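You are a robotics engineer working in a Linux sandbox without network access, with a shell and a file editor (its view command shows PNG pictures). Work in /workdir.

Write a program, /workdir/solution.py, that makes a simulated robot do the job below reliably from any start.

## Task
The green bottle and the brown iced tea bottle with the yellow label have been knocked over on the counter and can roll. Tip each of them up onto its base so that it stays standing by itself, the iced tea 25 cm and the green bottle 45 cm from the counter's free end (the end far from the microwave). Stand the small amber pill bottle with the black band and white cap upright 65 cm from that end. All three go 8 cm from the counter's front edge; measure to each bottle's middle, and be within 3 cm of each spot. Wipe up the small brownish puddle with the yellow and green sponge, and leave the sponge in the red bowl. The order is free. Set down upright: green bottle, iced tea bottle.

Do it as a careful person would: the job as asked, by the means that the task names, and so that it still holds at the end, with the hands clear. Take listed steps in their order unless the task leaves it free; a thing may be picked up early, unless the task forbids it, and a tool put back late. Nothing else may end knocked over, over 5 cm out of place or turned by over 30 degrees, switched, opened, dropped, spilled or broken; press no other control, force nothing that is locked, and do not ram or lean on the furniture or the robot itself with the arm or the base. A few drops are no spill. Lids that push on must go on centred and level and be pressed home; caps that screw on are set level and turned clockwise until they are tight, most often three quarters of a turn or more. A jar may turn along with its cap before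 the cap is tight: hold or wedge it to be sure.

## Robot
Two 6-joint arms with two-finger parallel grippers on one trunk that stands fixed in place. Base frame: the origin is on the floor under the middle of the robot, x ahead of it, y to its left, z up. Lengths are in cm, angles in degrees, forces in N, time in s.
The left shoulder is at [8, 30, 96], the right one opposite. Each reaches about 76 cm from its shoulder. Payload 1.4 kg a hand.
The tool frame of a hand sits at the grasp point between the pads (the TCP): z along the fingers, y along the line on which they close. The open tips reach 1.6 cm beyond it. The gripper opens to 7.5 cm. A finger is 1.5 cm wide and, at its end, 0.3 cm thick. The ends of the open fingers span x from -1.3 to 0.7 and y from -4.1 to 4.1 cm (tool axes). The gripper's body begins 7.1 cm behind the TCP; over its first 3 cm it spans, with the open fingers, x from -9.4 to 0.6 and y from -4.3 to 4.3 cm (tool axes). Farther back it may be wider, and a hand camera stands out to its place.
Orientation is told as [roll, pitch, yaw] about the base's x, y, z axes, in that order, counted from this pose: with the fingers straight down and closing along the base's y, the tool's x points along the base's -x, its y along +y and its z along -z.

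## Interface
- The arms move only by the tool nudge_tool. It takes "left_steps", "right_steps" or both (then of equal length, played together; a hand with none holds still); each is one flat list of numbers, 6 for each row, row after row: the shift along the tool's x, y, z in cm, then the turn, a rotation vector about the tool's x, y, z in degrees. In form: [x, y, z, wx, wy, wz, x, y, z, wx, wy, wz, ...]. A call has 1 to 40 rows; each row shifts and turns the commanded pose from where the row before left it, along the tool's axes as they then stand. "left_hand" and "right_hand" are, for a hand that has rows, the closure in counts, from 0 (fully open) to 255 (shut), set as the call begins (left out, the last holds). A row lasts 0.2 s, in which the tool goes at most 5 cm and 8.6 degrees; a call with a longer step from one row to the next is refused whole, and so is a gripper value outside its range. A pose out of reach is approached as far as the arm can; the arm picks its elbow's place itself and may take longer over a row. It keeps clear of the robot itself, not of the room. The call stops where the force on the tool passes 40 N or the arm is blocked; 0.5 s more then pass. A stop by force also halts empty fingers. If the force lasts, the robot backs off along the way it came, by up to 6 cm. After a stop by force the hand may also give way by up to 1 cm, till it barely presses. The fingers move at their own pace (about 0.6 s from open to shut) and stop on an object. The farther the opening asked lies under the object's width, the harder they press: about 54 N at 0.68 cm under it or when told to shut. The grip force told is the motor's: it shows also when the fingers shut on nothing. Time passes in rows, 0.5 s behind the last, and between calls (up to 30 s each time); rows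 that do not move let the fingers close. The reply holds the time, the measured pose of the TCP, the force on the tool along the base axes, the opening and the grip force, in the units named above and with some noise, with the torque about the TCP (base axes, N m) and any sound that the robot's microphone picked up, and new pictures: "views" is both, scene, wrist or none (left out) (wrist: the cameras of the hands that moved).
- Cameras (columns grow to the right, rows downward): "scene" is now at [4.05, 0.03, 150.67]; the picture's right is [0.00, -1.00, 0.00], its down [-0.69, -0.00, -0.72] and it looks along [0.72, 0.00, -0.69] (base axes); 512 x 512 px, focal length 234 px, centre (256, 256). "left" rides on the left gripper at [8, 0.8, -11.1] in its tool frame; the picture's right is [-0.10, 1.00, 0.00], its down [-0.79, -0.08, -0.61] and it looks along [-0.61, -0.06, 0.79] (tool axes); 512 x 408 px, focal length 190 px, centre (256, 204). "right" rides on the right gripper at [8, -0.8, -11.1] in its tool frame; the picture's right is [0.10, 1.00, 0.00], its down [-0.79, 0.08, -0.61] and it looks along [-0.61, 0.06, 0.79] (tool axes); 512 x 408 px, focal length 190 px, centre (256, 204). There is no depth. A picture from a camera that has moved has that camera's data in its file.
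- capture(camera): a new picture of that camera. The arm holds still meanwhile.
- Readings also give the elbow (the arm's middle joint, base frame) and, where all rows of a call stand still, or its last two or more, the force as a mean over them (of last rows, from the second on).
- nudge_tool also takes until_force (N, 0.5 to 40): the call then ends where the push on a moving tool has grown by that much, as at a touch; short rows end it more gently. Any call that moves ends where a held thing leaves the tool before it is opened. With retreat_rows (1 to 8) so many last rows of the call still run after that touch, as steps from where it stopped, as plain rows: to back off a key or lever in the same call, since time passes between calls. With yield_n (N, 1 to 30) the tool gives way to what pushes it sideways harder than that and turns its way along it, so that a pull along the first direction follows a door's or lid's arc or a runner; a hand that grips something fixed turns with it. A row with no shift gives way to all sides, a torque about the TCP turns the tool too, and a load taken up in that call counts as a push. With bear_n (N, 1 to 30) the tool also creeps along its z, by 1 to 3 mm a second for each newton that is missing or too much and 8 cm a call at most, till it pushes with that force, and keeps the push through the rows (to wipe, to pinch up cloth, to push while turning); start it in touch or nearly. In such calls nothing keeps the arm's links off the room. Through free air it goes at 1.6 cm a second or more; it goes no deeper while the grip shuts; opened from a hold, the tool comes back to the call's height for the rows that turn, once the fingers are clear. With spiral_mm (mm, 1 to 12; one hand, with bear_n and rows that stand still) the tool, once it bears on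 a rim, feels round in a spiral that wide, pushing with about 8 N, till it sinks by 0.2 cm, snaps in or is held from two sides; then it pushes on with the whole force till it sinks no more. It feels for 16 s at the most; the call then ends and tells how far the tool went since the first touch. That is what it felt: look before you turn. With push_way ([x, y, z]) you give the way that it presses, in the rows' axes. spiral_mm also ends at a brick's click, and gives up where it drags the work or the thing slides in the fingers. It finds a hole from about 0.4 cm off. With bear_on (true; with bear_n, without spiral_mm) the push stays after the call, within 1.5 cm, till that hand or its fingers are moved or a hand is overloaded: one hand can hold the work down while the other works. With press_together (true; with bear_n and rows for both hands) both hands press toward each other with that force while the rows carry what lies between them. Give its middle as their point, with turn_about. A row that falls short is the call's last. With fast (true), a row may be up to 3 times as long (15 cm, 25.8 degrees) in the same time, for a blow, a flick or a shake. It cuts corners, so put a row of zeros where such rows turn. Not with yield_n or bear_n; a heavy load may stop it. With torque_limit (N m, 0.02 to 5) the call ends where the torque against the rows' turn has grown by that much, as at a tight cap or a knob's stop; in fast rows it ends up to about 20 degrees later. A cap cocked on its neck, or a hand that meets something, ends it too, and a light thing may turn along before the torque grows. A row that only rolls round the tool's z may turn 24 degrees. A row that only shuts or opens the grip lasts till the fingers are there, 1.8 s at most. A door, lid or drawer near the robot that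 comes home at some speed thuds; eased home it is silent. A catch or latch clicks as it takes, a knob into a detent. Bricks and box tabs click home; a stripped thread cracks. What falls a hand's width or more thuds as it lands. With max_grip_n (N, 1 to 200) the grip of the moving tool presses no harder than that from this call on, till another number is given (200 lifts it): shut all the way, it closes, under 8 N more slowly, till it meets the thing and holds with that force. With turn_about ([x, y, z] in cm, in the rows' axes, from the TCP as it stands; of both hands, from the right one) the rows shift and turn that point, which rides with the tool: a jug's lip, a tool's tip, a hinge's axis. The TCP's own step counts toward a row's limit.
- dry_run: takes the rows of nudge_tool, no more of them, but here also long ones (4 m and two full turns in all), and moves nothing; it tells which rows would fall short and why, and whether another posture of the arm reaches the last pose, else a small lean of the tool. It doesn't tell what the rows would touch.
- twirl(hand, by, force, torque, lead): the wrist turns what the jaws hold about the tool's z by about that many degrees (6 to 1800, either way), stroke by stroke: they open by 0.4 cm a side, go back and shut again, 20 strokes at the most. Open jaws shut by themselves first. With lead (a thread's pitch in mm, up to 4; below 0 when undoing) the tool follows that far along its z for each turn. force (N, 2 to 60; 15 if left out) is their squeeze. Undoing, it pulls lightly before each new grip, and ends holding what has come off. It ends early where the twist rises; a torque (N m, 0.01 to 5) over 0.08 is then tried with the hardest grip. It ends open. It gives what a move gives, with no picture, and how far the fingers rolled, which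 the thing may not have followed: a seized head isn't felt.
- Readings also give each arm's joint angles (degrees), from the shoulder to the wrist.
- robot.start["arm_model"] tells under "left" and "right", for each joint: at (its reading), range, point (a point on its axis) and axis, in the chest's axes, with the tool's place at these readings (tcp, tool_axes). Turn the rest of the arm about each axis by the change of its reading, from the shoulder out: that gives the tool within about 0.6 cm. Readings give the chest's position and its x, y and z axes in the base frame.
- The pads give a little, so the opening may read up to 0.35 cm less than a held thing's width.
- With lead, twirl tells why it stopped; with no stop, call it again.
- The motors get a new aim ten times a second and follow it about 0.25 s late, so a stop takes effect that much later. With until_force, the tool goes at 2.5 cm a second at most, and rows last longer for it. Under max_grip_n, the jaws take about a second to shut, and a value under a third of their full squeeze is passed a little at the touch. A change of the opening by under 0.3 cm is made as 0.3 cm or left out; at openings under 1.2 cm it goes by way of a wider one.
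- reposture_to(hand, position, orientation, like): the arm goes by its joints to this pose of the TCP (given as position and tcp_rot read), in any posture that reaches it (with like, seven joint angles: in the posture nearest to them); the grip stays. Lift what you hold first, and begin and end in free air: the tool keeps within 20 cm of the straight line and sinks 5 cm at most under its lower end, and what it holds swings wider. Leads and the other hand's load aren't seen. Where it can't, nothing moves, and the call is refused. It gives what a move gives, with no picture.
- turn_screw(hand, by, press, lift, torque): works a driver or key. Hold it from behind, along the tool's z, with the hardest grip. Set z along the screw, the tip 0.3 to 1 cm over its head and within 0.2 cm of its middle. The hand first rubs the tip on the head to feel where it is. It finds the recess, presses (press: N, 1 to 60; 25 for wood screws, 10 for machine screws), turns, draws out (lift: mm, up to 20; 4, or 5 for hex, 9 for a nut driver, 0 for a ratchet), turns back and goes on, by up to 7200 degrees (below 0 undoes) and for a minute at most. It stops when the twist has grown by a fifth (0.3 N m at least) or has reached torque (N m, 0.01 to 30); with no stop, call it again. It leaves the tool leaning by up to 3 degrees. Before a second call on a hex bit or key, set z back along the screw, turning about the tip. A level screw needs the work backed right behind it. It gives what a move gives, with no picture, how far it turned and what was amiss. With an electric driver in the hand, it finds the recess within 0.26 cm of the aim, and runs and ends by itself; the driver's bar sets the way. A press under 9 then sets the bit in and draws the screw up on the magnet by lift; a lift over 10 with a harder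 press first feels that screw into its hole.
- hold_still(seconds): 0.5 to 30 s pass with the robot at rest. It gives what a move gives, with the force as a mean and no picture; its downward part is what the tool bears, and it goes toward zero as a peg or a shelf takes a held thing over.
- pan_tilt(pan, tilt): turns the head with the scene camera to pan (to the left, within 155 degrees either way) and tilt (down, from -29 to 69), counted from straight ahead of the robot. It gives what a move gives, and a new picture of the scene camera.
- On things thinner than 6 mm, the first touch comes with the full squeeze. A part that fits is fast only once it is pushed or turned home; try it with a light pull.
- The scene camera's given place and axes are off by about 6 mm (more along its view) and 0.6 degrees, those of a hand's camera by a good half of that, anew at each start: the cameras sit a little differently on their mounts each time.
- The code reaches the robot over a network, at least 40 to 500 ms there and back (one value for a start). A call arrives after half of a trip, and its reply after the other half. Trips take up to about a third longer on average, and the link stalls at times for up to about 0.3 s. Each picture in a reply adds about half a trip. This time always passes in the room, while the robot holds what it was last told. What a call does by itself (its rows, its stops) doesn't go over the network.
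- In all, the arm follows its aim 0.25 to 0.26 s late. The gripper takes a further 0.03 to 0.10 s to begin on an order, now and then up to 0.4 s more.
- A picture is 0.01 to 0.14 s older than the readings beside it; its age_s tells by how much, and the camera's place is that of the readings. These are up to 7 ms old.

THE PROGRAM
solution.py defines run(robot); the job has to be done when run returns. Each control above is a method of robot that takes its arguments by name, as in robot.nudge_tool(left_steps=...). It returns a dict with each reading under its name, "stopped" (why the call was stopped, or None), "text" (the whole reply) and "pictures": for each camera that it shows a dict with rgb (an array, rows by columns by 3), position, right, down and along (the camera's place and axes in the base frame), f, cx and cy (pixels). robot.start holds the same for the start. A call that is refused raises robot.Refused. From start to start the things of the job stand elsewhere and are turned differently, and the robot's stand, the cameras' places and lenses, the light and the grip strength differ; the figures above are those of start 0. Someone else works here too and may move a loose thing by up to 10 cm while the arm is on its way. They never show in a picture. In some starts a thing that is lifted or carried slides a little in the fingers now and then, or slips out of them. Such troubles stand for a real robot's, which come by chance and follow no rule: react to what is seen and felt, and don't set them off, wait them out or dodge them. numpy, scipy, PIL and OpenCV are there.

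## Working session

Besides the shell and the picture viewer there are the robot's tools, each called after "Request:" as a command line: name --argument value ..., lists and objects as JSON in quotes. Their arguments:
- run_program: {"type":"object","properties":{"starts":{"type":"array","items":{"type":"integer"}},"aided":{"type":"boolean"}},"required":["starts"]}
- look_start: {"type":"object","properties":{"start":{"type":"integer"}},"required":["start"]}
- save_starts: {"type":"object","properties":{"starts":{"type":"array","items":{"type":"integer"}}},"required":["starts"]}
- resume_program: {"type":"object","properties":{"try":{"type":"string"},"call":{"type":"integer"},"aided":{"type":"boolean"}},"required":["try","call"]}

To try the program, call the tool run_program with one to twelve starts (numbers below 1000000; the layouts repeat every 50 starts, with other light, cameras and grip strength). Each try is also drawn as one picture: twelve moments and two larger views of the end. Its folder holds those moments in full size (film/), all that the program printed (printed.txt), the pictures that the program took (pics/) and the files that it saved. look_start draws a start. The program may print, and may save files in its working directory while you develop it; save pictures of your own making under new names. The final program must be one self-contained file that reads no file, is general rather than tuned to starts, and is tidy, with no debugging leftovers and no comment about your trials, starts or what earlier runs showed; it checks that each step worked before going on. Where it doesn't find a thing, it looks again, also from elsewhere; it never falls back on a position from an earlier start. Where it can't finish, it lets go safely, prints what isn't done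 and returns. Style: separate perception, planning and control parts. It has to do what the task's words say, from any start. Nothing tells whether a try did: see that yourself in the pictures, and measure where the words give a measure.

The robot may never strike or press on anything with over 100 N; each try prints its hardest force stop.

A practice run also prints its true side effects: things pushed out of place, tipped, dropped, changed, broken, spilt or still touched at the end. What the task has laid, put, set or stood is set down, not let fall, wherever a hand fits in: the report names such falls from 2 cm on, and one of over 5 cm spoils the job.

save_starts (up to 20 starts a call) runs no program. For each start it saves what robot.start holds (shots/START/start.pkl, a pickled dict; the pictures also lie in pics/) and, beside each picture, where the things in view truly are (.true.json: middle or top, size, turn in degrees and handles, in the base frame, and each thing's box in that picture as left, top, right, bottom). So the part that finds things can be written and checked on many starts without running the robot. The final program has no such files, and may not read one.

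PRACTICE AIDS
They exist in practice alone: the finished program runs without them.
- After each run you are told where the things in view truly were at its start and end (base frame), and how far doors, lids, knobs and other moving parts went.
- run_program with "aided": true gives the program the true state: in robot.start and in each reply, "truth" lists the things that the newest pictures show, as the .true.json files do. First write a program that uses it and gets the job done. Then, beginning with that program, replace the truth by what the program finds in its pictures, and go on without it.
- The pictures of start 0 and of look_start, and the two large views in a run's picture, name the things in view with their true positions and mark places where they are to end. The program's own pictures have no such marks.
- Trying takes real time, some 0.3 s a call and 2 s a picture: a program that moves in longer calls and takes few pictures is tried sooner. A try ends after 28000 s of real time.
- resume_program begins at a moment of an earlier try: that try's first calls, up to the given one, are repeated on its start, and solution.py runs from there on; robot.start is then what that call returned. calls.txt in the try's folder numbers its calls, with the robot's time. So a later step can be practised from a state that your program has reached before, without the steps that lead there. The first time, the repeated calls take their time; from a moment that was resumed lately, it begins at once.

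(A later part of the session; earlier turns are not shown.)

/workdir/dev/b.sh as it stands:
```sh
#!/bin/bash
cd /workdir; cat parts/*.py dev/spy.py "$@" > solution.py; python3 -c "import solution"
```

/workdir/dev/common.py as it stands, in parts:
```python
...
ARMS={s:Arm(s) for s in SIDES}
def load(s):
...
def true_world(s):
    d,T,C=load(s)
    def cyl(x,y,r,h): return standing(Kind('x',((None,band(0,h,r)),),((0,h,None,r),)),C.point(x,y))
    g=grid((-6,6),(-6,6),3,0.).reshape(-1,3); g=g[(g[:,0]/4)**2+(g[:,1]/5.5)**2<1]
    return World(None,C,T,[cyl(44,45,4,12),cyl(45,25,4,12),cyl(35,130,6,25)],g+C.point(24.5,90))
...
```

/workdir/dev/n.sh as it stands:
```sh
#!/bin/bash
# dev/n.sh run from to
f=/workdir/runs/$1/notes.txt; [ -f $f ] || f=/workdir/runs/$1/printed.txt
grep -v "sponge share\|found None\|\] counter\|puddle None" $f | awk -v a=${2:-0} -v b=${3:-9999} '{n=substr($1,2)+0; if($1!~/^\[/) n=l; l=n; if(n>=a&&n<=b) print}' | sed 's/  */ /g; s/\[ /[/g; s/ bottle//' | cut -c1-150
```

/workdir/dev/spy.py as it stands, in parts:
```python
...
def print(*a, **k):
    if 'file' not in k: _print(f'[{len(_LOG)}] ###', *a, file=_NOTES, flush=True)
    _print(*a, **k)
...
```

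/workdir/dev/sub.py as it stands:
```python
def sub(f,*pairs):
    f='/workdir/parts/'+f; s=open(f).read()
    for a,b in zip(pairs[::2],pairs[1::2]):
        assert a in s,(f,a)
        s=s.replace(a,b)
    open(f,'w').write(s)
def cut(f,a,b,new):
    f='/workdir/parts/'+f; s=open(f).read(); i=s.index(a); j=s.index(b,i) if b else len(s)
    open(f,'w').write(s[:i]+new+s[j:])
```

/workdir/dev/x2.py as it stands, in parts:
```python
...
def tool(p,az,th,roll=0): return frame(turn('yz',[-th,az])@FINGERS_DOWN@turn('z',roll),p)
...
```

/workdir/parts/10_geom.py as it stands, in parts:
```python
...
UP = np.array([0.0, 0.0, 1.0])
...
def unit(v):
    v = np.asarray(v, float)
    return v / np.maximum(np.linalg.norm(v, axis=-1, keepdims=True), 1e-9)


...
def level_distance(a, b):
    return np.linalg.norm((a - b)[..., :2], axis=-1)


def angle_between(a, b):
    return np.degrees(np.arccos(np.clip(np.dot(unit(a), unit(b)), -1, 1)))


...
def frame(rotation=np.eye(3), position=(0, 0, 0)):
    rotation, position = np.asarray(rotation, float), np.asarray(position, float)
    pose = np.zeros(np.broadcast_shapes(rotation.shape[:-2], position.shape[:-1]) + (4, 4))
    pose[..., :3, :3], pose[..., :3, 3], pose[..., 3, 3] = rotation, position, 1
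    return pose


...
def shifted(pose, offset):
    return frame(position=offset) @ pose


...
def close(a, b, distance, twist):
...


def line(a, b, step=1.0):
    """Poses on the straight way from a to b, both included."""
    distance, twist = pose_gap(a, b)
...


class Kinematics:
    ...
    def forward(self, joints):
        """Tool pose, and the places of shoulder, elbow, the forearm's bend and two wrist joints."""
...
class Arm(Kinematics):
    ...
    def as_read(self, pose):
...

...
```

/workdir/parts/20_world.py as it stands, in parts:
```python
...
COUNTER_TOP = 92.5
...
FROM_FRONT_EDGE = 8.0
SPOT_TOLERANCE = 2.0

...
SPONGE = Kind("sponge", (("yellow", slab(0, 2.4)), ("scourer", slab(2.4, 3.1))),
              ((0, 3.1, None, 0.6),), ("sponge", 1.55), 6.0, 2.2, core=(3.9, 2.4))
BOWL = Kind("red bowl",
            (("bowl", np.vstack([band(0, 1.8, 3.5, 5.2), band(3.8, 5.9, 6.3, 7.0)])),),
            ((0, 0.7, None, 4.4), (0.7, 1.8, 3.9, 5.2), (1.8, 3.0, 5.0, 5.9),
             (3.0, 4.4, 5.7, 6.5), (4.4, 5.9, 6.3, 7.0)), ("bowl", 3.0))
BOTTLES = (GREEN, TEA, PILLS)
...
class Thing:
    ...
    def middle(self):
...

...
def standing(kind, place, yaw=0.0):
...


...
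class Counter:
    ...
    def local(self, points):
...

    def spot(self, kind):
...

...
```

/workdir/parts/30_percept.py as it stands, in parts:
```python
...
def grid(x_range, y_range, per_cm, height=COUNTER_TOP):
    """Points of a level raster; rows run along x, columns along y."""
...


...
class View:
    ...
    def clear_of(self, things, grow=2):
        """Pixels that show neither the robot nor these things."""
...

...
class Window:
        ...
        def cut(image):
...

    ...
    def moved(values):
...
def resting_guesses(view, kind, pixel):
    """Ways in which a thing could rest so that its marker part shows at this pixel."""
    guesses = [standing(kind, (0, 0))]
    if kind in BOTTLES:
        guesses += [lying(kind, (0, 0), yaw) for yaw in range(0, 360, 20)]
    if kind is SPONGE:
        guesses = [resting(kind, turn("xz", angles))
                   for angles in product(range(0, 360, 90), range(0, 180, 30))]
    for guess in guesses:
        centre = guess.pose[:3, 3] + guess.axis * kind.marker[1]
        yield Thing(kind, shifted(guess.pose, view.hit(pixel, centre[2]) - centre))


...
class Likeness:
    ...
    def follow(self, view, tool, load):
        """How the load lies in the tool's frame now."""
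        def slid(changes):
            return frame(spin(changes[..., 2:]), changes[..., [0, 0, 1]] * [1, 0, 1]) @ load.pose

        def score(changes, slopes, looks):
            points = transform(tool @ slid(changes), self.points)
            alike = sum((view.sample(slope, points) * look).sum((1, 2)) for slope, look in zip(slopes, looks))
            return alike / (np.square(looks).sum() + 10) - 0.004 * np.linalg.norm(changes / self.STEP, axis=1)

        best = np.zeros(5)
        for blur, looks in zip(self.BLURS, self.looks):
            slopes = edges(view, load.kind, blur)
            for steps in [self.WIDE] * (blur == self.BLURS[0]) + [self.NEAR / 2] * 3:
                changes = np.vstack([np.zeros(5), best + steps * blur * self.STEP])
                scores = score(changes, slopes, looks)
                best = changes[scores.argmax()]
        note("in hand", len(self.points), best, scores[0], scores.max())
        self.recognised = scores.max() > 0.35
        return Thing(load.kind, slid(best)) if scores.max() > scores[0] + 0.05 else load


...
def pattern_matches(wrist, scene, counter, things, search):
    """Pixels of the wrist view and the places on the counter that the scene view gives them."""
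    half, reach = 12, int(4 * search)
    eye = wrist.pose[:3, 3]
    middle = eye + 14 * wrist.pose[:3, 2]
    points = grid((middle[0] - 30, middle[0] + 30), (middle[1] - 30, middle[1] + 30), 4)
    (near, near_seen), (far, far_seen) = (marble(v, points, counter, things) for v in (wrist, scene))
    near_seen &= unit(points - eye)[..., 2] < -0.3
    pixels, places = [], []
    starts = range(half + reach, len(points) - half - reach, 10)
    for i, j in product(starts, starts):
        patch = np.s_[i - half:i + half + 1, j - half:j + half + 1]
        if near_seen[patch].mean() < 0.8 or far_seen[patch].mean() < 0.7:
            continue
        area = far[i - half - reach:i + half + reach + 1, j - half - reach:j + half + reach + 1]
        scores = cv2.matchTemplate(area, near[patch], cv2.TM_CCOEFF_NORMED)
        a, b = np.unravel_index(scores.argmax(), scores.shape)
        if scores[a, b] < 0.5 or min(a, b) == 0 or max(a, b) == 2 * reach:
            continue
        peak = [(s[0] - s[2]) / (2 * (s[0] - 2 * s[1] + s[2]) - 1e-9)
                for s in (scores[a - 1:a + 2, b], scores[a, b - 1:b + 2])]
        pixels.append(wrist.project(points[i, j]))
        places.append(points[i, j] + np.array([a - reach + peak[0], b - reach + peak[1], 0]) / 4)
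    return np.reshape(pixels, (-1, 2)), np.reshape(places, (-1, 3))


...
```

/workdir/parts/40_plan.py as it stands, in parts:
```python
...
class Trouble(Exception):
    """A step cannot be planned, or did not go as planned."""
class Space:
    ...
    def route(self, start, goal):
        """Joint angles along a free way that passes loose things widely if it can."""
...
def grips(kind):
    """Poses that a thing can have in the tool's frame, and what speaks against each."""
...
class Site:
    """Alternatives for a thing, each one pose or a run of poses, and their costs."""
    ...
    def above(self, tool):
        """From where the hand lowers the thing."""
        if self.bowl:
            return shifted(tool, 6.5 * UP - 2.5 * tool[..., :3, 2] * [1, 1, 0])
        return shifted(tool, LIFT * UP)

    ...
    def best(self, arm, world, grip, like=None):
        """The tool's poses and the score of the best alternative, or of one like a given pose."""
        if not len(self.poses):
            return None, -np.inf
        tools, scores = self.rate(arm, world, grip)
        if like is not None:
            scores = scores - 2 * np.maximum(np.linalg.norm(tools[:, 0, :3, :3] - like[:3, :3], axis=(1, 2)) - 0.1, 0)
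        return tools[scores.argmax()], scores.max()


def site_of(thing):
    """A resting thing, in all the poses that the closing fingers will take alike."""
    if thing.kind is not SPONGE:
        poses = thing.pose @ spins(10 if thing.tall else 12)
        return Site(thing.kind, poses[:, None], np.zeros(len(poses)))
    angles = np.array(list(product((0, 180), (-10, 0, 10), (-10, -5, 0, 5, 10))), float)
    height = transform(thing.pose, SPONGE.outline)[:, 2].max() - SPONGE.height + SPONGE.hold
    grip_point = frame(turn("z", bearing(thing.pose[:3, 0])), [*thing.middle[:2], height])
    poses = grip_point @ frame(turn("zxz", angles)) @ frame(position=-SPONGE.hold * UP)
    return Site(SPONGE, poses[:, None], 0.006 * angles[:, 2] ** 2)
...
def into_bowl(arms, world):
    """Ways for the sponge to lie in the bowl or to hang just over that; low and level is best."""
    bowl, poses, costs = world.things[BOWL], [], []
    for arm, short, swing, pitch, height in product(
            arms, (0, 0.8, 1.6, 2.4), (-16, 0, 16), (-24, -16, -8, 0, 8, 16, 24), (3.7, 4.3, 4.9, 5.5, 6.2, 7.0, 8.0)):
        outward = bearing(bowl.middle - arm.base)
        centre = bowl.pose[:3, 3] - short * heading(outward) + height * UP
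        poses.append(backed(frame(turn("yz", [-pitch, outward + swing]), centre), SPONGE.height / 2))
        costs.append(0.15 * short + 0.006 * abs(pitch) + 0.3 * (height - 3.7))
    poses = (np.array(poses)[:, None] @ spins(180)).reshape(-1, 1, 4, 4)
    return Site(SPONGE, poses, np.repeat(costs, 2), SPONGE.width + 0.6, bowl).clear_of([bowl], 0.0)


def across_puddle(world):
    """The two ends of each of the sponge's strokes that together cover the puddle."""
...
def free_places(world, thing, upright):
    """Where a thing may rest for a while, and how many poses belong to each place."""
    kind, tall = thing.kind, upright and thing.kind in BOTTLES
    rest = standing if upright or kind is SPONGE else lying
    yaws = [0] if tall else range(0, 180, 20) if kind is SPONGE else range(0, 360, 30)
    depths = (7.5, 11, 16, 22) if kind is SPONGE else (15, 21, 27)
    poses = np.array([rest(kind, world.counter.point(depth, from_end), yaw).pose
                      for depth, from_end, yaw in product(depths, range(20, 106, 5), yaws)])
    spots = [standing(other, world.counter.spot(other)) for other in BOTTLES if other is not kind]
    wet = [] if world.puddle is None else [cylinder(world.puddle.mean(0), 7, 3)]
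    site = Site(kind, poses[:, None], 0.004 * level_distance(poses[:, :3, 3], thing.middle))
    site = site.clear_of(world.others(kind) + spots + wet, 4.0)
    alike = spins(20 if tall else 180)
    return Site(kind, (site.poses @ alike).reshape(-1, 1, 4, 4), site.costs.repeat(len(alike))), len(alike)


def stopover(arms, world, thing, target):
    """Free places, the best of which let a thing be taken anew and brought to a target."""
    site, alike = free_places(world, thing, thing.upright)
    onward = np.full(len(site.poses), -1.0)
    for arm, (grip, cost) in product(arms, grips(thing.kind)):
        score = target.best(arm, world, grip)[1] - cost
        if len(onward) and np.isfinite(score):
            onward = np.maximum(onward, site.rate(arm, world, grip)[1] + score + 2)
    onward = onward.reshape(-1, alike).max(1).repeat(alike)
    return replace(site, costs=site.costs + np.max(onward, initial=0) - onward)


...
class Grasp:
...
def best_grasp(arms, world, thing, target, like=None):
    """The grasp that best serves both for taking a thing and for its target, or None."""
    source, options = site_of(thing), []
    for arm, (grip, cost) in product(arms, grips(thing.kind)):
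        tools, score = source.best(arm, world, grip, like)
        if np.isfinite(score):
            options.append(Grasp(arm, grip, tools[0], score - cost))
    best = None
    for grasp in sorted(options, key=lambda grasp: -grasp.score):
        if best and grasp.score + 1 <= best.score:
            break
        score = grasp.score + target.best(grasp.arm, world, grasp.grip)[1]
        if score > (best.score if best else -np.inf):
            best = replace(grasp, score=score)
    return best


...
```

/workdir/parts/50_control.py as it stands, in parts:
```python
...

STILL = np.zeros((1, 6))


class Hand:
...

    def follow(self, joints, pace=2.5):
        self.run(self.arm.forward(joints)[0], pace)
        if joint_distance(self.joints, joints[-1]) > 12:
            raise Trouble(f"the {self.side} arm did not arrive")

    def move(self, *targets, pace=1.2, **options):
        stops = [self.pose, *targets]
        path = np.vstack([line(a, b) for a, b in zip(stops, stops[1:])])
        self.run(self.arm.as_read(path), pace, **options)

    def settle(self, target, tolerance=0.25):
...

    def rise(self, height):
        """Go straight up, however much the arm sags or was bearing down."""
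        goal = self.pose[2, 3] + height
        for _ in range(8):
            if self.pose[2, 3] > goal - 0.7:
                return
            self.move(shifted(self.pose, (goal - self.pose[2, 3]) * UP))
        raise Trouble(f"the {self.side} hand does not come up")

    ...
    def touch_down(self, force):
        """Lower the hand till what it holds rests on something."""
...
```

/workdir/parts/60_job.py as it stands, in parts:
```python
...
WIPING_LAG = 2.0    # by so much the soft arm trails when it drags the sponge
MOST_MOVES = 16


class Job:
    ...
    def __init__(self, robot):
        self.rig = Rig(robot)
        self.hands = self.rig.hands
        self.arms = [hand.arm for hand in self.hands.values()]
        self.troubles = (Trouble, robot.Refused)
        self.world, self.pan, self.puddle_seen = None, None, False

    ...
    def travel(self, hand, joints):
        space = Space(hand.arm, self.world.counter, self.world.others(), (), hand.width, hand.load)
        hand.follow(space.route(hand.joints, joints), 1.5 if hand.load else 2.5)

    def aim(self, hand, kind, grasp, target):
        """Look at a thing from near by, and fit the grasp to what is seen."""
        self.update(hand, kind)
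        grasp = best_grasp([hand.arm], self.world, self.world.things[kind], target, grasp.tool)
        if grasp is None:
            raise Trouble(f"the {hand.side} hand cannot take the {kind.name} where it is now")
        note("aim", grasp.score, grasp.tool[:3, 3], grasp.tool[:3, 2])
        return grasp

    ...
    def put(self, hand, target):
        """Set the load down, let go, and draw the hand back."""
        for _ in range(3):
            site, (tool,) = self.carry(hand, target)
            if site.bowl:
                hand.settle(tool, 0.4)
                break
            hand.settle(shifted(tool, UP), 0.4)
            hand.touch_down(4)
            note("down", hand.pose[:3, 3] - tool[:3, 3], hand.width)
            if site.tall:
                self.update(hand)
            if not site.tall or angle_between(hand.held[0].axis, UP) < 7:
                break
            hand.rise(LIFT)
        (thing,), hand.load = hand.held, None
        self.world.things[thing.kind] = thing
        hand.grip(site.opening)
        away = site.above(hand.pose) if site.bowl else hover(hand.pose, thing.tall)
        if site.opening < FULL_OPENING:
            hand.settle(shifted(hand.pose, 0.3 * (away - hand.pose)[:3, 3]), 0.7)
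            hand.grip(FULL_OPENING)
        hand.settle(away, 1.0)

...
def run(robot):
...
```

View /workdir/view/m.png

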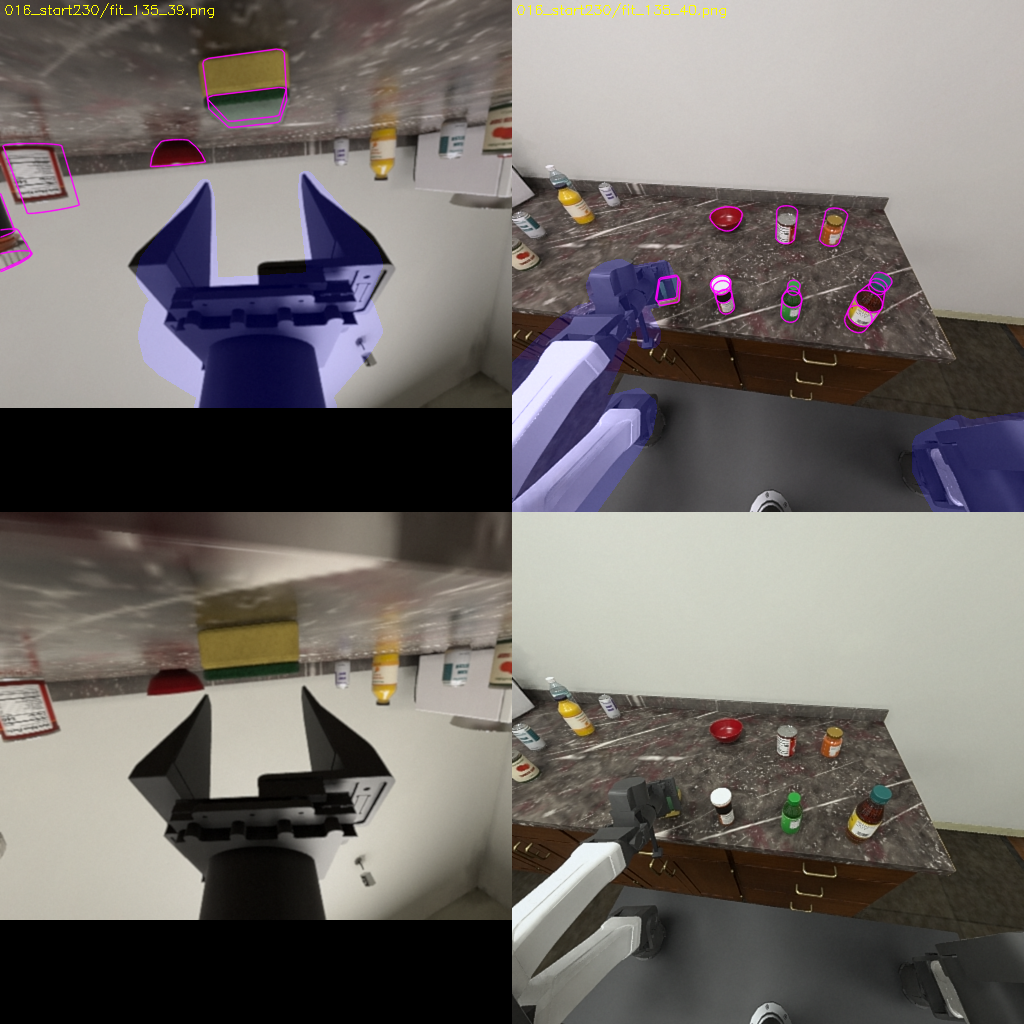

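```bash
cd /workdir/dev; export OMP_NUM_THREADS=1; python3 - <<'E'
from sub import *
sub('30_percept.py',
'''    points = grid((middle[0] - 30, middle[0] + 30), (middle[1] - 30, middle[1] + 30), 4)
''','''    points = grid((-30, 30), (-30, 30), 4) + middle * [1, 1, 0]
''',
'''        return Thing(load.kind, slid(best)) if scores.max() > scores[0] + 0.05 else load
''','''        return Thing(load.kind, slid(best)) if scores.max() > max(scores[0] + 0.05, 0.15) else load
''')
sub('40_plan.py',
'''    return Site(SPONGE, poses, np.repeat(costs, 2), SPONGE.width + 0.6, bowl).clear_of([bowl], 0.0)
''','''    hollow = Thing(replace(BOWL, tubes=[(*tube[:3], 20.0) for tube in BOWL.tubes]), bowl.pose)
    return Site(SPONGE, poses, np.repeat(costs, 2), SPONGE.width + 0.6, bowl).clear_of([hollow], 0.0)
''',
'''    """The grasp that best serves both for taking a thing and for its target, or None."""
    source, options = site_of(thing), []
    for arm, (grip, cost) in product(arms, grips(thing.kind)):
        tools, score = source.best(arm, world, grip, like)
        if np.isfinite(score):
            options.append(Grasp(arm, grip, tools[0], score - cost))
''','''    """The grasp that best serves both for taking a thing and for its target, or None.
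    An earlier choice, `like`, is kept to unless another is clearly better."""
    source, options = site_of(thing), []
    for arm, (grip, cost) in product(arms, grips(thing.kind)):
        tools, score = source.best(arm, world, grip, like and like.tool)
        if np.isfinite(score):
            change = 0.2 if like and grip is not like.grip else 0.0
            options.append(Grasp(arm, grip, tools[0], score - cost - change))
''')
sub('50_control.py',
'''        self.run(self.arm.as_read(path), pace, **options)
''','''        self.run(self.arm.as_read(path), pace, **options)
''')
cut('50_control.py','    def move(self, *targets','    def rise(self','''    def move(self, target, **options):
        """Go straight from where the hand is toward a pose; gives the path."""
        path = self.arm.as_read(line(self.pose, target))
        self.run(path, SLOW, **options)
        return path

    def settle(self, target, tolerance=0.25):
        """Go straight to a pose and take out what the soft joints leave over.
        If something holds the hand back, the extra push is taken off again."""
        paths = []
        while len(paths) < 4 and not close(self.pose, target, tolerance, 6 * tolerance):
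            paths.append(self.move(target))
        if not close(self.pose, target, tolerance + 0.7, 8):
            for path in paths[:0:-1]:
                self.run(path[::-1], SLOW)
            raise Trouble(f"the {self.side} hand did not arrive")

''')
sub('50_control.py','''STILL = np.zeros((1, 6))
''','''STILL = np.zeros((1, 6))
SLOW, LADEN, BRISK = 1.2, 1.5, 2.5    # paces, in cm a row
''','def follow(self, joints, pace=2.5):\n        self.run(self.arm.forward(joints)[0], pace)','def follow(self, joints):\n        self.run(self.arm.forward(joints)[0], LADEN if self.load else BRISK)')
sub('60_job.py','hand.follow(space.route(hand.joints, joints), 1.5 if hand.load else 2.5)','hand.follow(space.route(hand.joints, joints))',
'target, grasp.tool)','target, grasp)',
'''            if kind is SPONGE:
                grasp = self.aim''','''            if kind is SPONGE and (hand.pose @ hand.mount)[2, 3] > COUNTER_TOP + 6:
                grasp = self.aim''',
'''            hand.settle(shifted(tool, UP), 0.4)
            hand.touch_down(4)
''','''            hand.move(shifted(tool, 0.5 * UP))
            hand.settle(shifted(tool, (hand.pose - tool)[2, 3] * UP), 0.4)
            hand.touch_down(4)
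''')
E
grep -n "\.move(" ../parts/*.py; cat t_bowl.py
```

```text
../parts/50_control.py:85:            paths.append(self.move(target))
../parts/50_control.py:97:            self.move(shifted(self.pose, (goal - self.pose[2, 3]) * UP))
../parts/60_job.py:134:            hand.move(grasp.tool)
../parts/60_job.py:180:            hand.move(shifted(tool, 0.5 * UP))
../parts/60_job.py:207:            hand.move(shifted(hand.pose, stroke + WIPING_LAG * unit(stroke)), **hand.bearing_down(3))
../parts/60_job.py:214:        hand.move(shifted(tool, 6.5 * toppling_way(self.world)))
import sys; sys.path.insert(0,'/workdir/dev')
from rep import *
import common
ims=[]
for name in sys.argv[1:]:
    rig,R,K=open_run(name)
    n=max(i for i in range(1,len(R)) if 'scene' in R[i].get('pictures',{}) and 'pan' in K[i])
    rig.reply=R[n]; v=rig.scene_view(); c=find_counter(v); v=rig.scene_view(c)
    b=true_thing(R[n],BOWL); px=v.project(b.middle).astype(int)
    crop=np.s_[px[1]-24:px[1]+24,px[0]-24:px[0]+24]
    im=np.clip(v.rgb*90,0,255).astype('u1')[crop]
    m=np.dstack([v.colour('bowl'),v.colour('sponge'),0*v.free])[crop]
    ims.append(cv2.resize(np.vstack([im,(m*255).astype('u1')]),None,fx=4,fy=4,interpolation=cv2.INTER_NEAREST))
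    t,m=find_thing(v,c,BOWL); s,ms=find_thing(v,c,SPONGE); f,mf=find_thing(v,c,BOWL,[t])
    print(name,n,'bowl %.2f'%m,t and t.middle-b.middle,'sponge %.2f'%ms, 'false %.2f'%mf)
while len(ims)%6: ims.append(ims[0]*0)
cv2.imwrite('view/a.png',np.vstack([np.hstack(ims[i:i+6]) for i in range(0,len(ims),6)])[...,::-1])
```

```bash
cd /workdir/dev; export OMP_NUM_THREADS=1; cat > t_plan2.py <<'E'
from common import *
arms=list(ARMS.values())
L=[int(a) for a in sys.argv[1:]]
for s in L:
    w=true_world(s); out='%2d'%s
    for k in BOTTLES: w.things[k]=standing(k,w.counter.spot(k))
    t=w.things[SPONGE]; g=best_grasp(arms,w,t,across_puddle(w))
    if not g: print(out,'no wipe'); continue
    B=into_bowl(arms,w); S=stopover(arms,w,t,B); P,sc=S.best(g.arm,w,g.grip)
    t=w.things[SPONGE]=Thing(SPONGE,P[0]@g.grip); out+=' stop %s'%(w.counter.local(t.middle)[:2].round())
    g=best_grasp(arms,w,t,B); b0=w.things[BOWL]
    if g is None: print(out,'NONE'); continue
    out+=' r%.0f %s th%.0f cam%s %.2f'%(np.hypot(*(b0.middle-g.arm.base)[:2]),g.arm.side[0],np.degrees(np.arccos(-g.tool[2,2])),'U' if g.tool[2,0]>0 else 'D',g.score)
    for far in (0,0.7,1.4,2.1):
        b=w.things[BOWL]=b0.moved(frame(position=far*unit((b0.middle-g.arm.base)*[1,1,0])))
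        P,sc=into_bowl(arms,w).best(g.arm,w,g.grip); e=Thing(SPONGE,P[0]@g.grip)
        out+=' | %.2f h%.1f s%.1f p%.0f'%(sc,e.middle[2]-92.5,level_distance(e.middle,b.middle),angle_between(e.axis,UP)) if np.isfinite(sc) else ' | NONE'
    print(out,flush=True)
E
(python3 t_plan2.py 0 1 3 4 5 6 14 17 18 19 22 31 > /tmp/pa.txt & python3 t_plan2.py 32 33 35 36 37 38 39 40 41 42 47 49 > /tmp/pb.txt; wait); cat /tmp/pa.txt /tmp/pb.txt
```

```text
 0 stop [ 11. 105.] r71 l th55 camD 0.91 | 0.20 h6.2 s0.0 p8 | -0.25 h6.2 s0.8 p8 | -0.27 h6.2 s0.8 p8 | -0.46 h8.0 s0.0 p16
 1 stop [ 8. 95.] r72 l th60 camD 0.62 | -0.08 h7.0 s0.0 p8 | -0.20 h7.0 s0.8 p8 | -0.41 h7.0 s0.8 p8 | -0.54 h6.2 s0.8 p8
 3 stop [  8. 100.] r74 l th60 camD 0.50 | -0.20 h7.0 s0.8 p8 | -0.44 h6.2 s0.8 p8 | -1.20 h8.0 s0.0 p16 | -1.20 h8.0 s0.0 p16
 4 stop [11. 80.] r72 l th65 camD 0.66 | 0.13 h6.2 s0.8 p0 | -0.43 h8.0 s0.0 p8 | -0.43 h8.0 s0.0 p8 | -0.46 h8.0 s0.0 p8
 5 stop [ 8. 90.] r75 l th45 camD 0.02 | -0.75 h8.0 s1.6 p24 | NONE | NONE | NONE
 6 stop [11. 80.] r71 l th65 camD 0.81 | 0.22 h5.5 s0.0 p0 | 0.01 h4.9 s0.0 p0 | -0.36 h8.0 s0.0 p8 | -0.39 h8.0 s0.0 p8
14 stop [ 8. 95.] r73 l th60 camD 0.62 | -0.08 h7.0 s0.0 p8 | -0.20 h7.0 s0.8 p8 | -0.44 h6.2 s0.8 p8 | -1.20 h8.0 s0.0 p16
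17 stop [ 8. 80.] r74 l th60 camD 0.37 | -0.33 h7.0 s0.8 p8 | -0.44 h6.2 s0.8 p8 | -1.20 h8.0 s0.0 p16 | -1.20 h8.0 s0.0 p16
18 stop [ 8. 90.] r73 l th60 camD 0.50 | -0.20 h7.0 s0.8 p8 | -0.32 h7.0 s0.8 p8 | -0.44 h6.2 s0.8 p8 | -1.20 h8.0 s0.0 p16
19 stop [  8. 100.] r73 l th60 camD 0.62 | -0.08 h7.0 s0.0 p8 | -0.20 h7.0 s0.8 p8 | -0.44 h6.2 s0.8 p8 | -0.67 h6.2 s0.8 p8
22 stop [ 8. 95.] r74 l th60 camD 0.25 | -0.44 h6.2 s0.8 p8 | -1.20 h8.0 s0.0 p16 | -1.20 h8.0 s0.0 p16 | -1.32 h8.0 s0.8 p16
31 stop [ 8. 80.] r71 l th65 camD 0.83 | 0.24 h5.5 s0.0 p0 | 0.03 h4.9 s0.0 p0 | -0.36 h8.0 s0.0 p8 | -0.37 h8.0 s0.0 p8
32 stop [ 8. 85.] r73 l th60 camD 0.50 | -0.20 h7.0 s0.8 p8 | -0.34 h7.0 s0.8 p8 | -0.46 h6.2 s0.8 p8 | -1.20 h8.0 s0.0 p16
33 stop [11. 80.] r72 l th65 camD 0.79 | 0.26 h5.5 s0.0 p0 | -0.06 h6.2 s0.8 p0 | -0.43 h8.0 s0.0 p8 | -0.43 h8.0 s0.0 p8
35 stop [ 8. 90.] r74 l th60 camD 0.29 | -0.40 h7.0 s0.8 p8 | -0.53 h6.2 s0.8 p8 | -1.20 h8.0 s0.0 p16 | -1.20 h8.0 s0.0 p16
36 stop [ 11. 100.] r71 l th55 camD 0.91 | 0.20 h6.2 s0.0 p8 | -0.25 h6.2 s0.8 p8 | -0.41 h6.2 s0.8 p8 | -0.46 h8.0 s0.0 p16
37 stop [ 8. 80.] r77 r th60 camD -0.52 | -1.28 h8.0 s1.6 p16 | NONE | NONE | NONE
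38 stop [ 8. 90.] r73 l th60 camD 0.50 | -0.20 h7.0 s0.8 p8 | -0.38 h7.0 s0.8 p8 | -0.51 h6.2 s0.8 p8 | -1.20 h8.0 s0.0 p16
39 stop [ 8. 90.] r75 l th70 camD -0.03 | -0.31 h6.2 s0.8 p0 | -1.00 h8.0 s2.4 p0 | -1.58 h8.0 s0.0 p8 | -1.70 h8.0 s0.8 p8
40 stop [11. 80.] r74 l th60 camD 0.26 | -0.43 h7.0 s0.8 p8 | -0.57 h6.2 s0.8 p8 | -1.20 h8.0 s0.0 p16 | -1.20 h8.0 s0.0 p16
41 stop [ 8. 90.] r75 r th60 camD 0.18 | -0.52 h6.2 s0.8 p8 | -1.20 h8.0 s0.0 p16 | -1.20 h8.0 s0.0 p16 | -1.32 h8.0 s0.8 p16
42 stop [ 11. 100.] r76 l th55 camD -0.14 | -0.85 h7.0 s0.8 p16 | NONE | NONE | NONE
47 stop [ 11. 100.] r72 l th65 camD 0.79 | 0.26 h5.5 s0.0 p0 | 0.21 h5.5 s0.0 p0 | -0.38 h6.2 s0.8 p0 | -0.43 h8.0 s0.0 p8
49 stop [11. 80.] r76 r th65 camD -0.22 | -0.75 h7.0 s0.8 p8 | NONE | NONE | NONE
```

```bash
cd /workdir/dev; export OMP_NUM_THREADS=1; python3 - <<'E'
from sub import *
sub('40_plan.py',
'''            return shifted(tool, 6.5 * UP - 2.5 * tool[..., :3, 2] * [1, 1, 0])
''','''            rise = np.clip(COUNTER_TOP + 11 - tool[..., 2, 3:], 2.5, 6.5)
            return shifted(tool, rise * UP - 2.5 * tool[..., :3, 2] * [1, 1, 0])
''')
E
(python3 t_plan2.py 0 3 5 22 33 39 > /tmp/pa.txt & python3 t_plan2.py 35 37 41 42 49 > /tmp/pb.txt; wait); cat /tmp/pa.txt /tmp/pb.txt
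```

```text
 0 stop [ 11. 105.] r71 l th55 camD 1.07 | 0.30 h5.5 s0.0 p8 | 0.08 h6.2 s0.8 p8 | -0.12 h5.5 s0.8 p8 | -0.62 h8.0 s0.0 p16
 3 stop [  8. 100.] r74 l th60 camD 0.24 | -0.46 h7.0 s0.8 p8 | -0.60 h7.0 s0.8 p8 | -0.80 h6.2 s0.8 p8 | -1.45 h8.0 s0.0 p16
 5 stop [ 8. 90.] r75 l th60 camD 0.08 | -0.62 h6.2 s0.8 p8 | -1.45 h8.0 s0.0 p16 | -1.45 h8.0 s0.0 p16 | -1.57 h8.0 s0.8 p16
22 stop [ 8. 95.] r74 l th60 camD 0.08 | -0.62 h6.2 s0.8 p8 | -1.45 h8.0 s0.0 p16 | -1.45 h8.0 s0.0 p16 | -1.57 h8.0 s0.8 p16
33 stop [11. 80.] r72 l th65 camD 0.79 | 0.26 h5.5 s0.0 p0 | 0.26 h5.5 s0.0 p0 | -0.10 h6.2 s0.8 p0 | -0.61 h8.0 s0.0 p8
39 stop [ 8. 90.] r75 l th60 camD -0.07 | -0.76 h6.2 s0.8 p8 | -1.45 h8.0 s0.0 p16 | -1.46 h8.0 s0.0 p16 | -1.57 h8.0 s0.8 p16
35 stop [ 8. 90.] r74 l th60 camD 0.24 | -0.46 h7.0 s0.8 p8 | -0.62 h6.2 s0.8 p8 | -1.45 h8.0 s0.0 p16 | -1.45 h8.0 s0.0 p16
37 stop [ 8. 80.] r77 r th80 camD -0.76 | -0.76 h7.0 s2.4 p8 | -1.66 h8.0 s0.8 p0 | -1.78 h8.0 s1.6 p0 | -1.85 h8.0 s1.6 p0
41 stop [ 8. 90.] r75 r th60 camD 0.08 | -0.62 h6.2 s0.8 p8 | -1.45 h8.0 s0.0 p16 | -1.45 h8.0 s0.0 p16 | -1.57 h8.0 s0.8 p16
42 stop [ 11. 100.] r76 l th55 camD -0.23 | -0.93 h8.0 s1.6 p16 | -1.56 h8.0 s1.6 p16 | NONE | NONE
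49 stop [11. 80.] r76 r th65 camD -0.40 | -0.93 h7.0 s0.8 p8 | NONE | NONE | NONE
```

```bash
cd /workdir/dev; export OMP_NUM_THREADS=1; python3 - <<'E'
from sub import *
sub('40_plan.py',
'''        return tools[scores.argmax()], scores.max()

''','''        return tools[scores.argmax()], scores.max()

    def worth(self, arm, world, grip):
        """The best score. The bowl, near the end of the reach, may be farther than it looks."""
        score = self.best(arm, world, grip)[1]
        if not self.bowl or not np.isfinite(score):
            return score
        shift = frame(position=1.7 * unit((self.bowl.middle - arm.base) * [1, 1, 0]))
        farther = replace(self, poses=shift @ self.poses, bowl=self.bowl.moved(shift))
        return 0.7 * score + 0.3 * max(farther.best(arm, world, grip)[1], -4)

''',
'score = target.best(arm, world, grip)[1] - cost','score = target.worth(arm, world, grip) - cost',
'score = grasp.score + target.best(grasp.arm, world, grasp.grip)[1]','score = grasp.score + target.worth(grasp.arm, world, grasp.grip)',
'depths = (7.5, 11, 16, 22) if kind is SPONGE','depths = (5.5, 7.5, 11, 16, 22) if kind is SPONGE',
'onward = np.full(len(site.poses), -1.0)','onward = np.full(len(site.poses), -2.0)')
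E
sed -i "s/'U' if g.tool\[2,0\]>0 else 'D'/'U' if (g.tool@CAMERA)[2,3]>(backed(g.tool,11.1))[2,3] else 'D'/; s/(0,0.7,1.4,2.1)/(0,0.7,1.4,2.1,2.8)/" t_plan2.py
time (python3 t_plan2.py 0 3 5 22 33 39 8 > /tmp/pa.txt & python3 t_plan2.py 35 37 41 42 49 7 > /tmp/pb.txt; wait); cat /tmp/pa.txt /tmp/pb.txt
```

```text
 0 stop [ 11. 105.] r71 l th55 camD 0.80 | 0.22 h5.5 s0.8 p8 | -0.62 h8.0 s0.0 p16 | -0.62 h7.0 s0.0 p16 | -0.74 h7.0 s0.8 p16 | -0.84 h7.0 s0.8 p16
 3 stop [ 11. 100.] r74 l th65 camD 0.07 | -0.34 h6.2 s0.8 p0 | -0.61 h8.0 s0.0 p8 | -0.73 h8.0 s0.8 p8 | -0.84 h8.0 s0.8 p8 | -0.94 h7.0 s0.8 p8
 5 stop [ 8. 90.] r75 l th60 camD -0.21 | -0.62 h6.2 s0.8 p8 | -1.45 h8.0 s0.0 p16 | -1.45 h8.0 s0.0 p16 | -1.57 h8.0 s0.8 p16 | -1.69 h8.0 s1.6 p16
22 stop [ 8. 95.] r74 l th60 camD -0.17 | -0.62 h6.2 s0.8 p8 | -1.45 h8.0 s0.0 p16 | -1.45 h8.0 s0.0 p16 | -1.57 h8.0 s0.8 p16 | -1.69 h8.0 s1.6 p16
33 stop [11. 80.] r72 l th65 camD 0.59 | 0.26 h5.5 s0.0 p0 | 0.26 h5.5 s0.0 p0 | -0.10 h6.2 s0.8 p0 | -0.61 h8.0 s0.0 p8 | -0.61 h8.0 s0.0 p8
39 stop [ 8. 90.] r75 l th60 camD -0.31 | -0.76 h6.2 s0.8 p8 | -1.45 h8.0 s0.0 p16 | -1.46 h8.0 s0.0 p16 | -1.57 h8.0 s0.8 p16 | -1.69 h8.0 s1.6 p16
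 8 stop [ 6. 90.] r66 l th50 camD 1.47 | 0.77 h4.3 s0.0 p8 | 0.66 h4.3 s0.0 p8 | 0.26 h5.5 s0.8 p8 | -0.16 h6.2 s0.0 p16 | -0.16 h6.2 s0.0 p16
35 stop [ 8. 90.] r74 l th60 camD -0.06 | -0.46 h7.0 s0.8 p8 | -0.62 h6.2 s0.8 p8 | -1.45 h8.0 s0.0 p16 | -1.45 h8.0 s0.0 p16 | -1.57 h8.0 s0.8 p16
37 stop [ 6. 80.] r77 r th80 camD -1.07 | -0.76 h7.0 s2.4 p8 | -1.66 h8.0 s0.8 p0 | -1.78 h8.0 s1.6 p0 | -1.85 h8.0 s1.6 p0 | -1.90 h8.0 s2.4 p0
41 stop [ 8. 90.] r75 r th60 camD -0.17 | -0.62 h6.2 s0.8 p8 | -1.45 h8.0 s0.0 p16 | -1.45 h8.0 s0.0 p16 | -1.57 h8.0 s0.8 p16 | -1.69 h8.0 s1.6 p16
42 stop [  8. 100.] r76 l th75 camD -0.67 | -0.80 h8.0 s0.8 p0 | -0.92 h8.0 s1.6 p0 | -1.04 h8.0 s2.4 p0 | -1.26 h8.0 s2.4 p0 | NONE
49 stop [ 8. 80.] r76 r th60 camD -0.83 | -1.45 h8.0 s0.0 p16 | -1.57 h8.0 s0.8 p16 | -1.69 h8.0 s1.6 p16 | NONE | NONE
 7 stop [ 8. 85.] r68 l th55 camD 1.27 | 0.41 h5.5 s0.0 p8 | 0.41 h5.5 s0.0 p8 | 0.32 h4.9 s0.0 p8 | 0.05 h5.5 s0.8 p8 | -0.48 h7.0 s0.0 p16
real	1m46.894s
user	3m15.129s
sys	0m1.382s
```

```bash
cd /workdir/dev; export OMP_NUM_THREADS=1; python3 - <<'E'
from sub import *
sub('40_plan.py','depths = (5.5, 7.5, 11, 16, 22) if kind is SPONGE','depths = (7.5, 11, 16, 22) if kind is SPONGE',
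'np.clip(COUNTER_TOP + 11 - tool[..., 2, 3:], 2.5, 6.5)','np.clip(COUNTER_TOP + 11.5 - tool[..., 2, 3:], 3.0, 6.5)')
E
cd ..; dev/n.sh 016_start236 130 170 | grep -v found; sed -n 150,161p runs/016_start236/calls_full.txt | cut -c1-200;  for s in 223 224 225 226 227 229 231 235; do dev/n.sh 016_start$s 130 200 | grep -A1 "moved red bowl" | tr '\n' ' '; echo; done
```

```text
[132] down [0.48 0.39 -0.34] 3.92
[137] grasp sponge left 1.08 [39.13 50.13 94.7 ] [0.82 -0.02 -0.57]
[139] look left [-46.5 -7.5 112.3 27.8 53.4 -36.5] [0.35 0.66]
[139] again sponge [0.79 0.81]
[139] moved sponge [-0.03 0. 0. ] 0.00
[139] aim 1.08 [39.09 50.11 94.7 ] [0.82 -0. -0.57]
[142] look left [-42.6 -2.8 119.3 15.3 55.9 -34.7] None
[142] again sponge [0.6 0.57]
[142] moved sponge [-0.07 0.12 0. ] 0.00
[142] aim 1.08 [39.02 50.23 94.7 ] [0.82 -0. -0.57]
[144] gripped 4.25 [0.1 0.07 -0.13]
[147] look left [-42.5 -2.5 119.5 16. 56.6 -33.7] None
[147] in hand 1201 [0.18 0.24 -0.3 -2.62 0.3 ] 0.17 0.68
[147] carry -0.01 [71.15 25.13 98.66] [0.87 -0.07 -0.49]
[149] look left [3.9 45.6 40.9 30. 89.1 -6.1] [0.21 0.68]
[149] in hand 1201 [-0.06 0.06 -0.3 0. 0.3 ] 0.68 0.68
[149] again red bowl [0.89 0.83]
[149] moved red bowl [0.27 0.31 0. ] 0.00
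[149] carry -0.01 [71.42 25.42 98.66] [0.87 -0.07 -0.49]
[161] ### The job is done.
[150] nudge_tool {'left_steps': 1} t=392.4 p=[70.8, 25.95, 106.35] F=[-4.8, 0.0, 0.2] w=3.92 g=8.1 stop=None | ''
[151] nudge_tool {'left_steps': 8} t=394.6 p=[73.12, 25.82, 101.38] F=[-0.5, -0.3, 3.5] w=3.92 g=7.7 stop=None | ''
[152] nudge_tool {'left_steps': 4} t=396.0 p=[72.83, 25.86, 98.69] F=[1.1, -0.1, 2.7] w=3.92 g=7.5 stop=None | ''
[153] nudge_tool {'left_steps': 1} t=396.8 p=[72.87, 25.86, 98.97] F=[-8.5, 0.7, -2.0] w=3.92 g=7.5 stop=None | ''
[154] nudge_tool {'left_steps': 1} t=397.6 p=[73.01, 25.83, 99.65] F=[-7.1, 0.5, -2.8] w=3.92 g=7.8 stop=None | ''
[155] nudge_tool {'left_steps': 5, 'max_grip_n': 200, 'left_hand': 31} t=399.6 p=[73.05, 25.86, 99.7] F=[-1.2, -0.6, -0.6] w=6.62 g=0.1 stop=None | ''
[156] nudge_tool {'left_steps': 4} t=401.0 p=[72.54, 25.95, 100.05] F=[3.4, -0.9, -1.3] w=6.62 g=0.0 stop=None | ''
[157] nudge_tool {'left_steps': 4} t=402.4 p=[72.36, 25.94, 101.78] F=[0.2, -0.9, -2.8] w=6.62 g=0.0 stop=None | ''
[158] nudge_tool {'left_steps': 5, 'max_grip_n': 200, 'left_hand': 0} t=404.2 p=[72.33, 25.94, 102.15] F=[8.4, -0.7, 1.9] w=7.49 g=0.1 stop=None | ''
[159] nudge_tool {'left_steps': 6} t=406.0 p=[71.04, 26.03, 105.85] F=[-0.7, -1.9, -2.6] w=7.49 g=0.1 stop=None | ''
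[160] nudge_tool {'left_steps': 35} t=413.6 p=[10.66, 58.91, 120.46] F=[3.4, 2.6, 5.2] w=7.49 g=0.2 stop=None | ''
[161] pan_tilt {'pan': 11.81585555787088, 'tilt': 45.0} t=414.7 p=[11.06, -58.24, 120.01] F=[-0.6, -0.9, 0.5] w=7.49 g=0.1 stop=None | ''
[161] moved red bowl [0.03 0.13 0. ] 0.00 [161] carry 0.60 [67.67 21.94 97.6 ] [0.72 -0.29 -0.63] 
[157] moved red bowl [-0.24 0.04 0. ] 0.00 [157] carry 0.01 [72.27 20.54 99.52] [0.84 -0.39 -0.39] 
[154] moved red bowl [0.25 -0.09 0. ] 0.00 [154] carry 0.41 [73.86 23.17 98.54] [0.88 -0.08 -0.47] 
[152] moved red bowl [-0.17 -0.09 0. ] 0.00 [152] carry 0.47 [72.37 25.34 98.29] [0.87 0.18 -0.46] 
[160] moved red bowl [-0.21 0.16 0. ] 0.00 [160] carry 0.54 [69.06 21.53 98.17] [0.78 -0.35 -0.52] 
[156] moved red bowl [0.19 0.75 0. ] 0.00 [156] carry 0.36 [70.67 28.16 98.63] [0.85 -0.26 -0.46] 
[160] moved red bowl [-0.01 0.13 0. ] 0.00 [160] carry -0.09 [74.18 27.83 100.09] [0.93 -0.05 -0.37] 
[163] moved red bowl [0.26 0. 0. ] 0.00 [163] carry -0.44 [74.44 24.69 99.47] [0.92 -0.08 -0.39] 
```

```bash
cd /workdir/dev; export OMP_NUM_THREADS=1; python3 - <<'E'
from sub import *
sub('60_job.py','        self.troubles = (Trouble, robot.Refused)\n','        self.troubles = (Trouble, robot.Refused, *FAILED_FITS)\n',
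'MOST_MOVES = 16\n','MOST_MOVES = 16\nFAILED_FITS = (ValueError, IndexError, cv2.error)    # what a useless picture may raise\n')
sub('20_world.py','SPOT_TOLERANCE = 2.0','SPOT_TOLERANCE = 1.7')
E
cd ..; dev/b.sh
```

```text
(no output)
```

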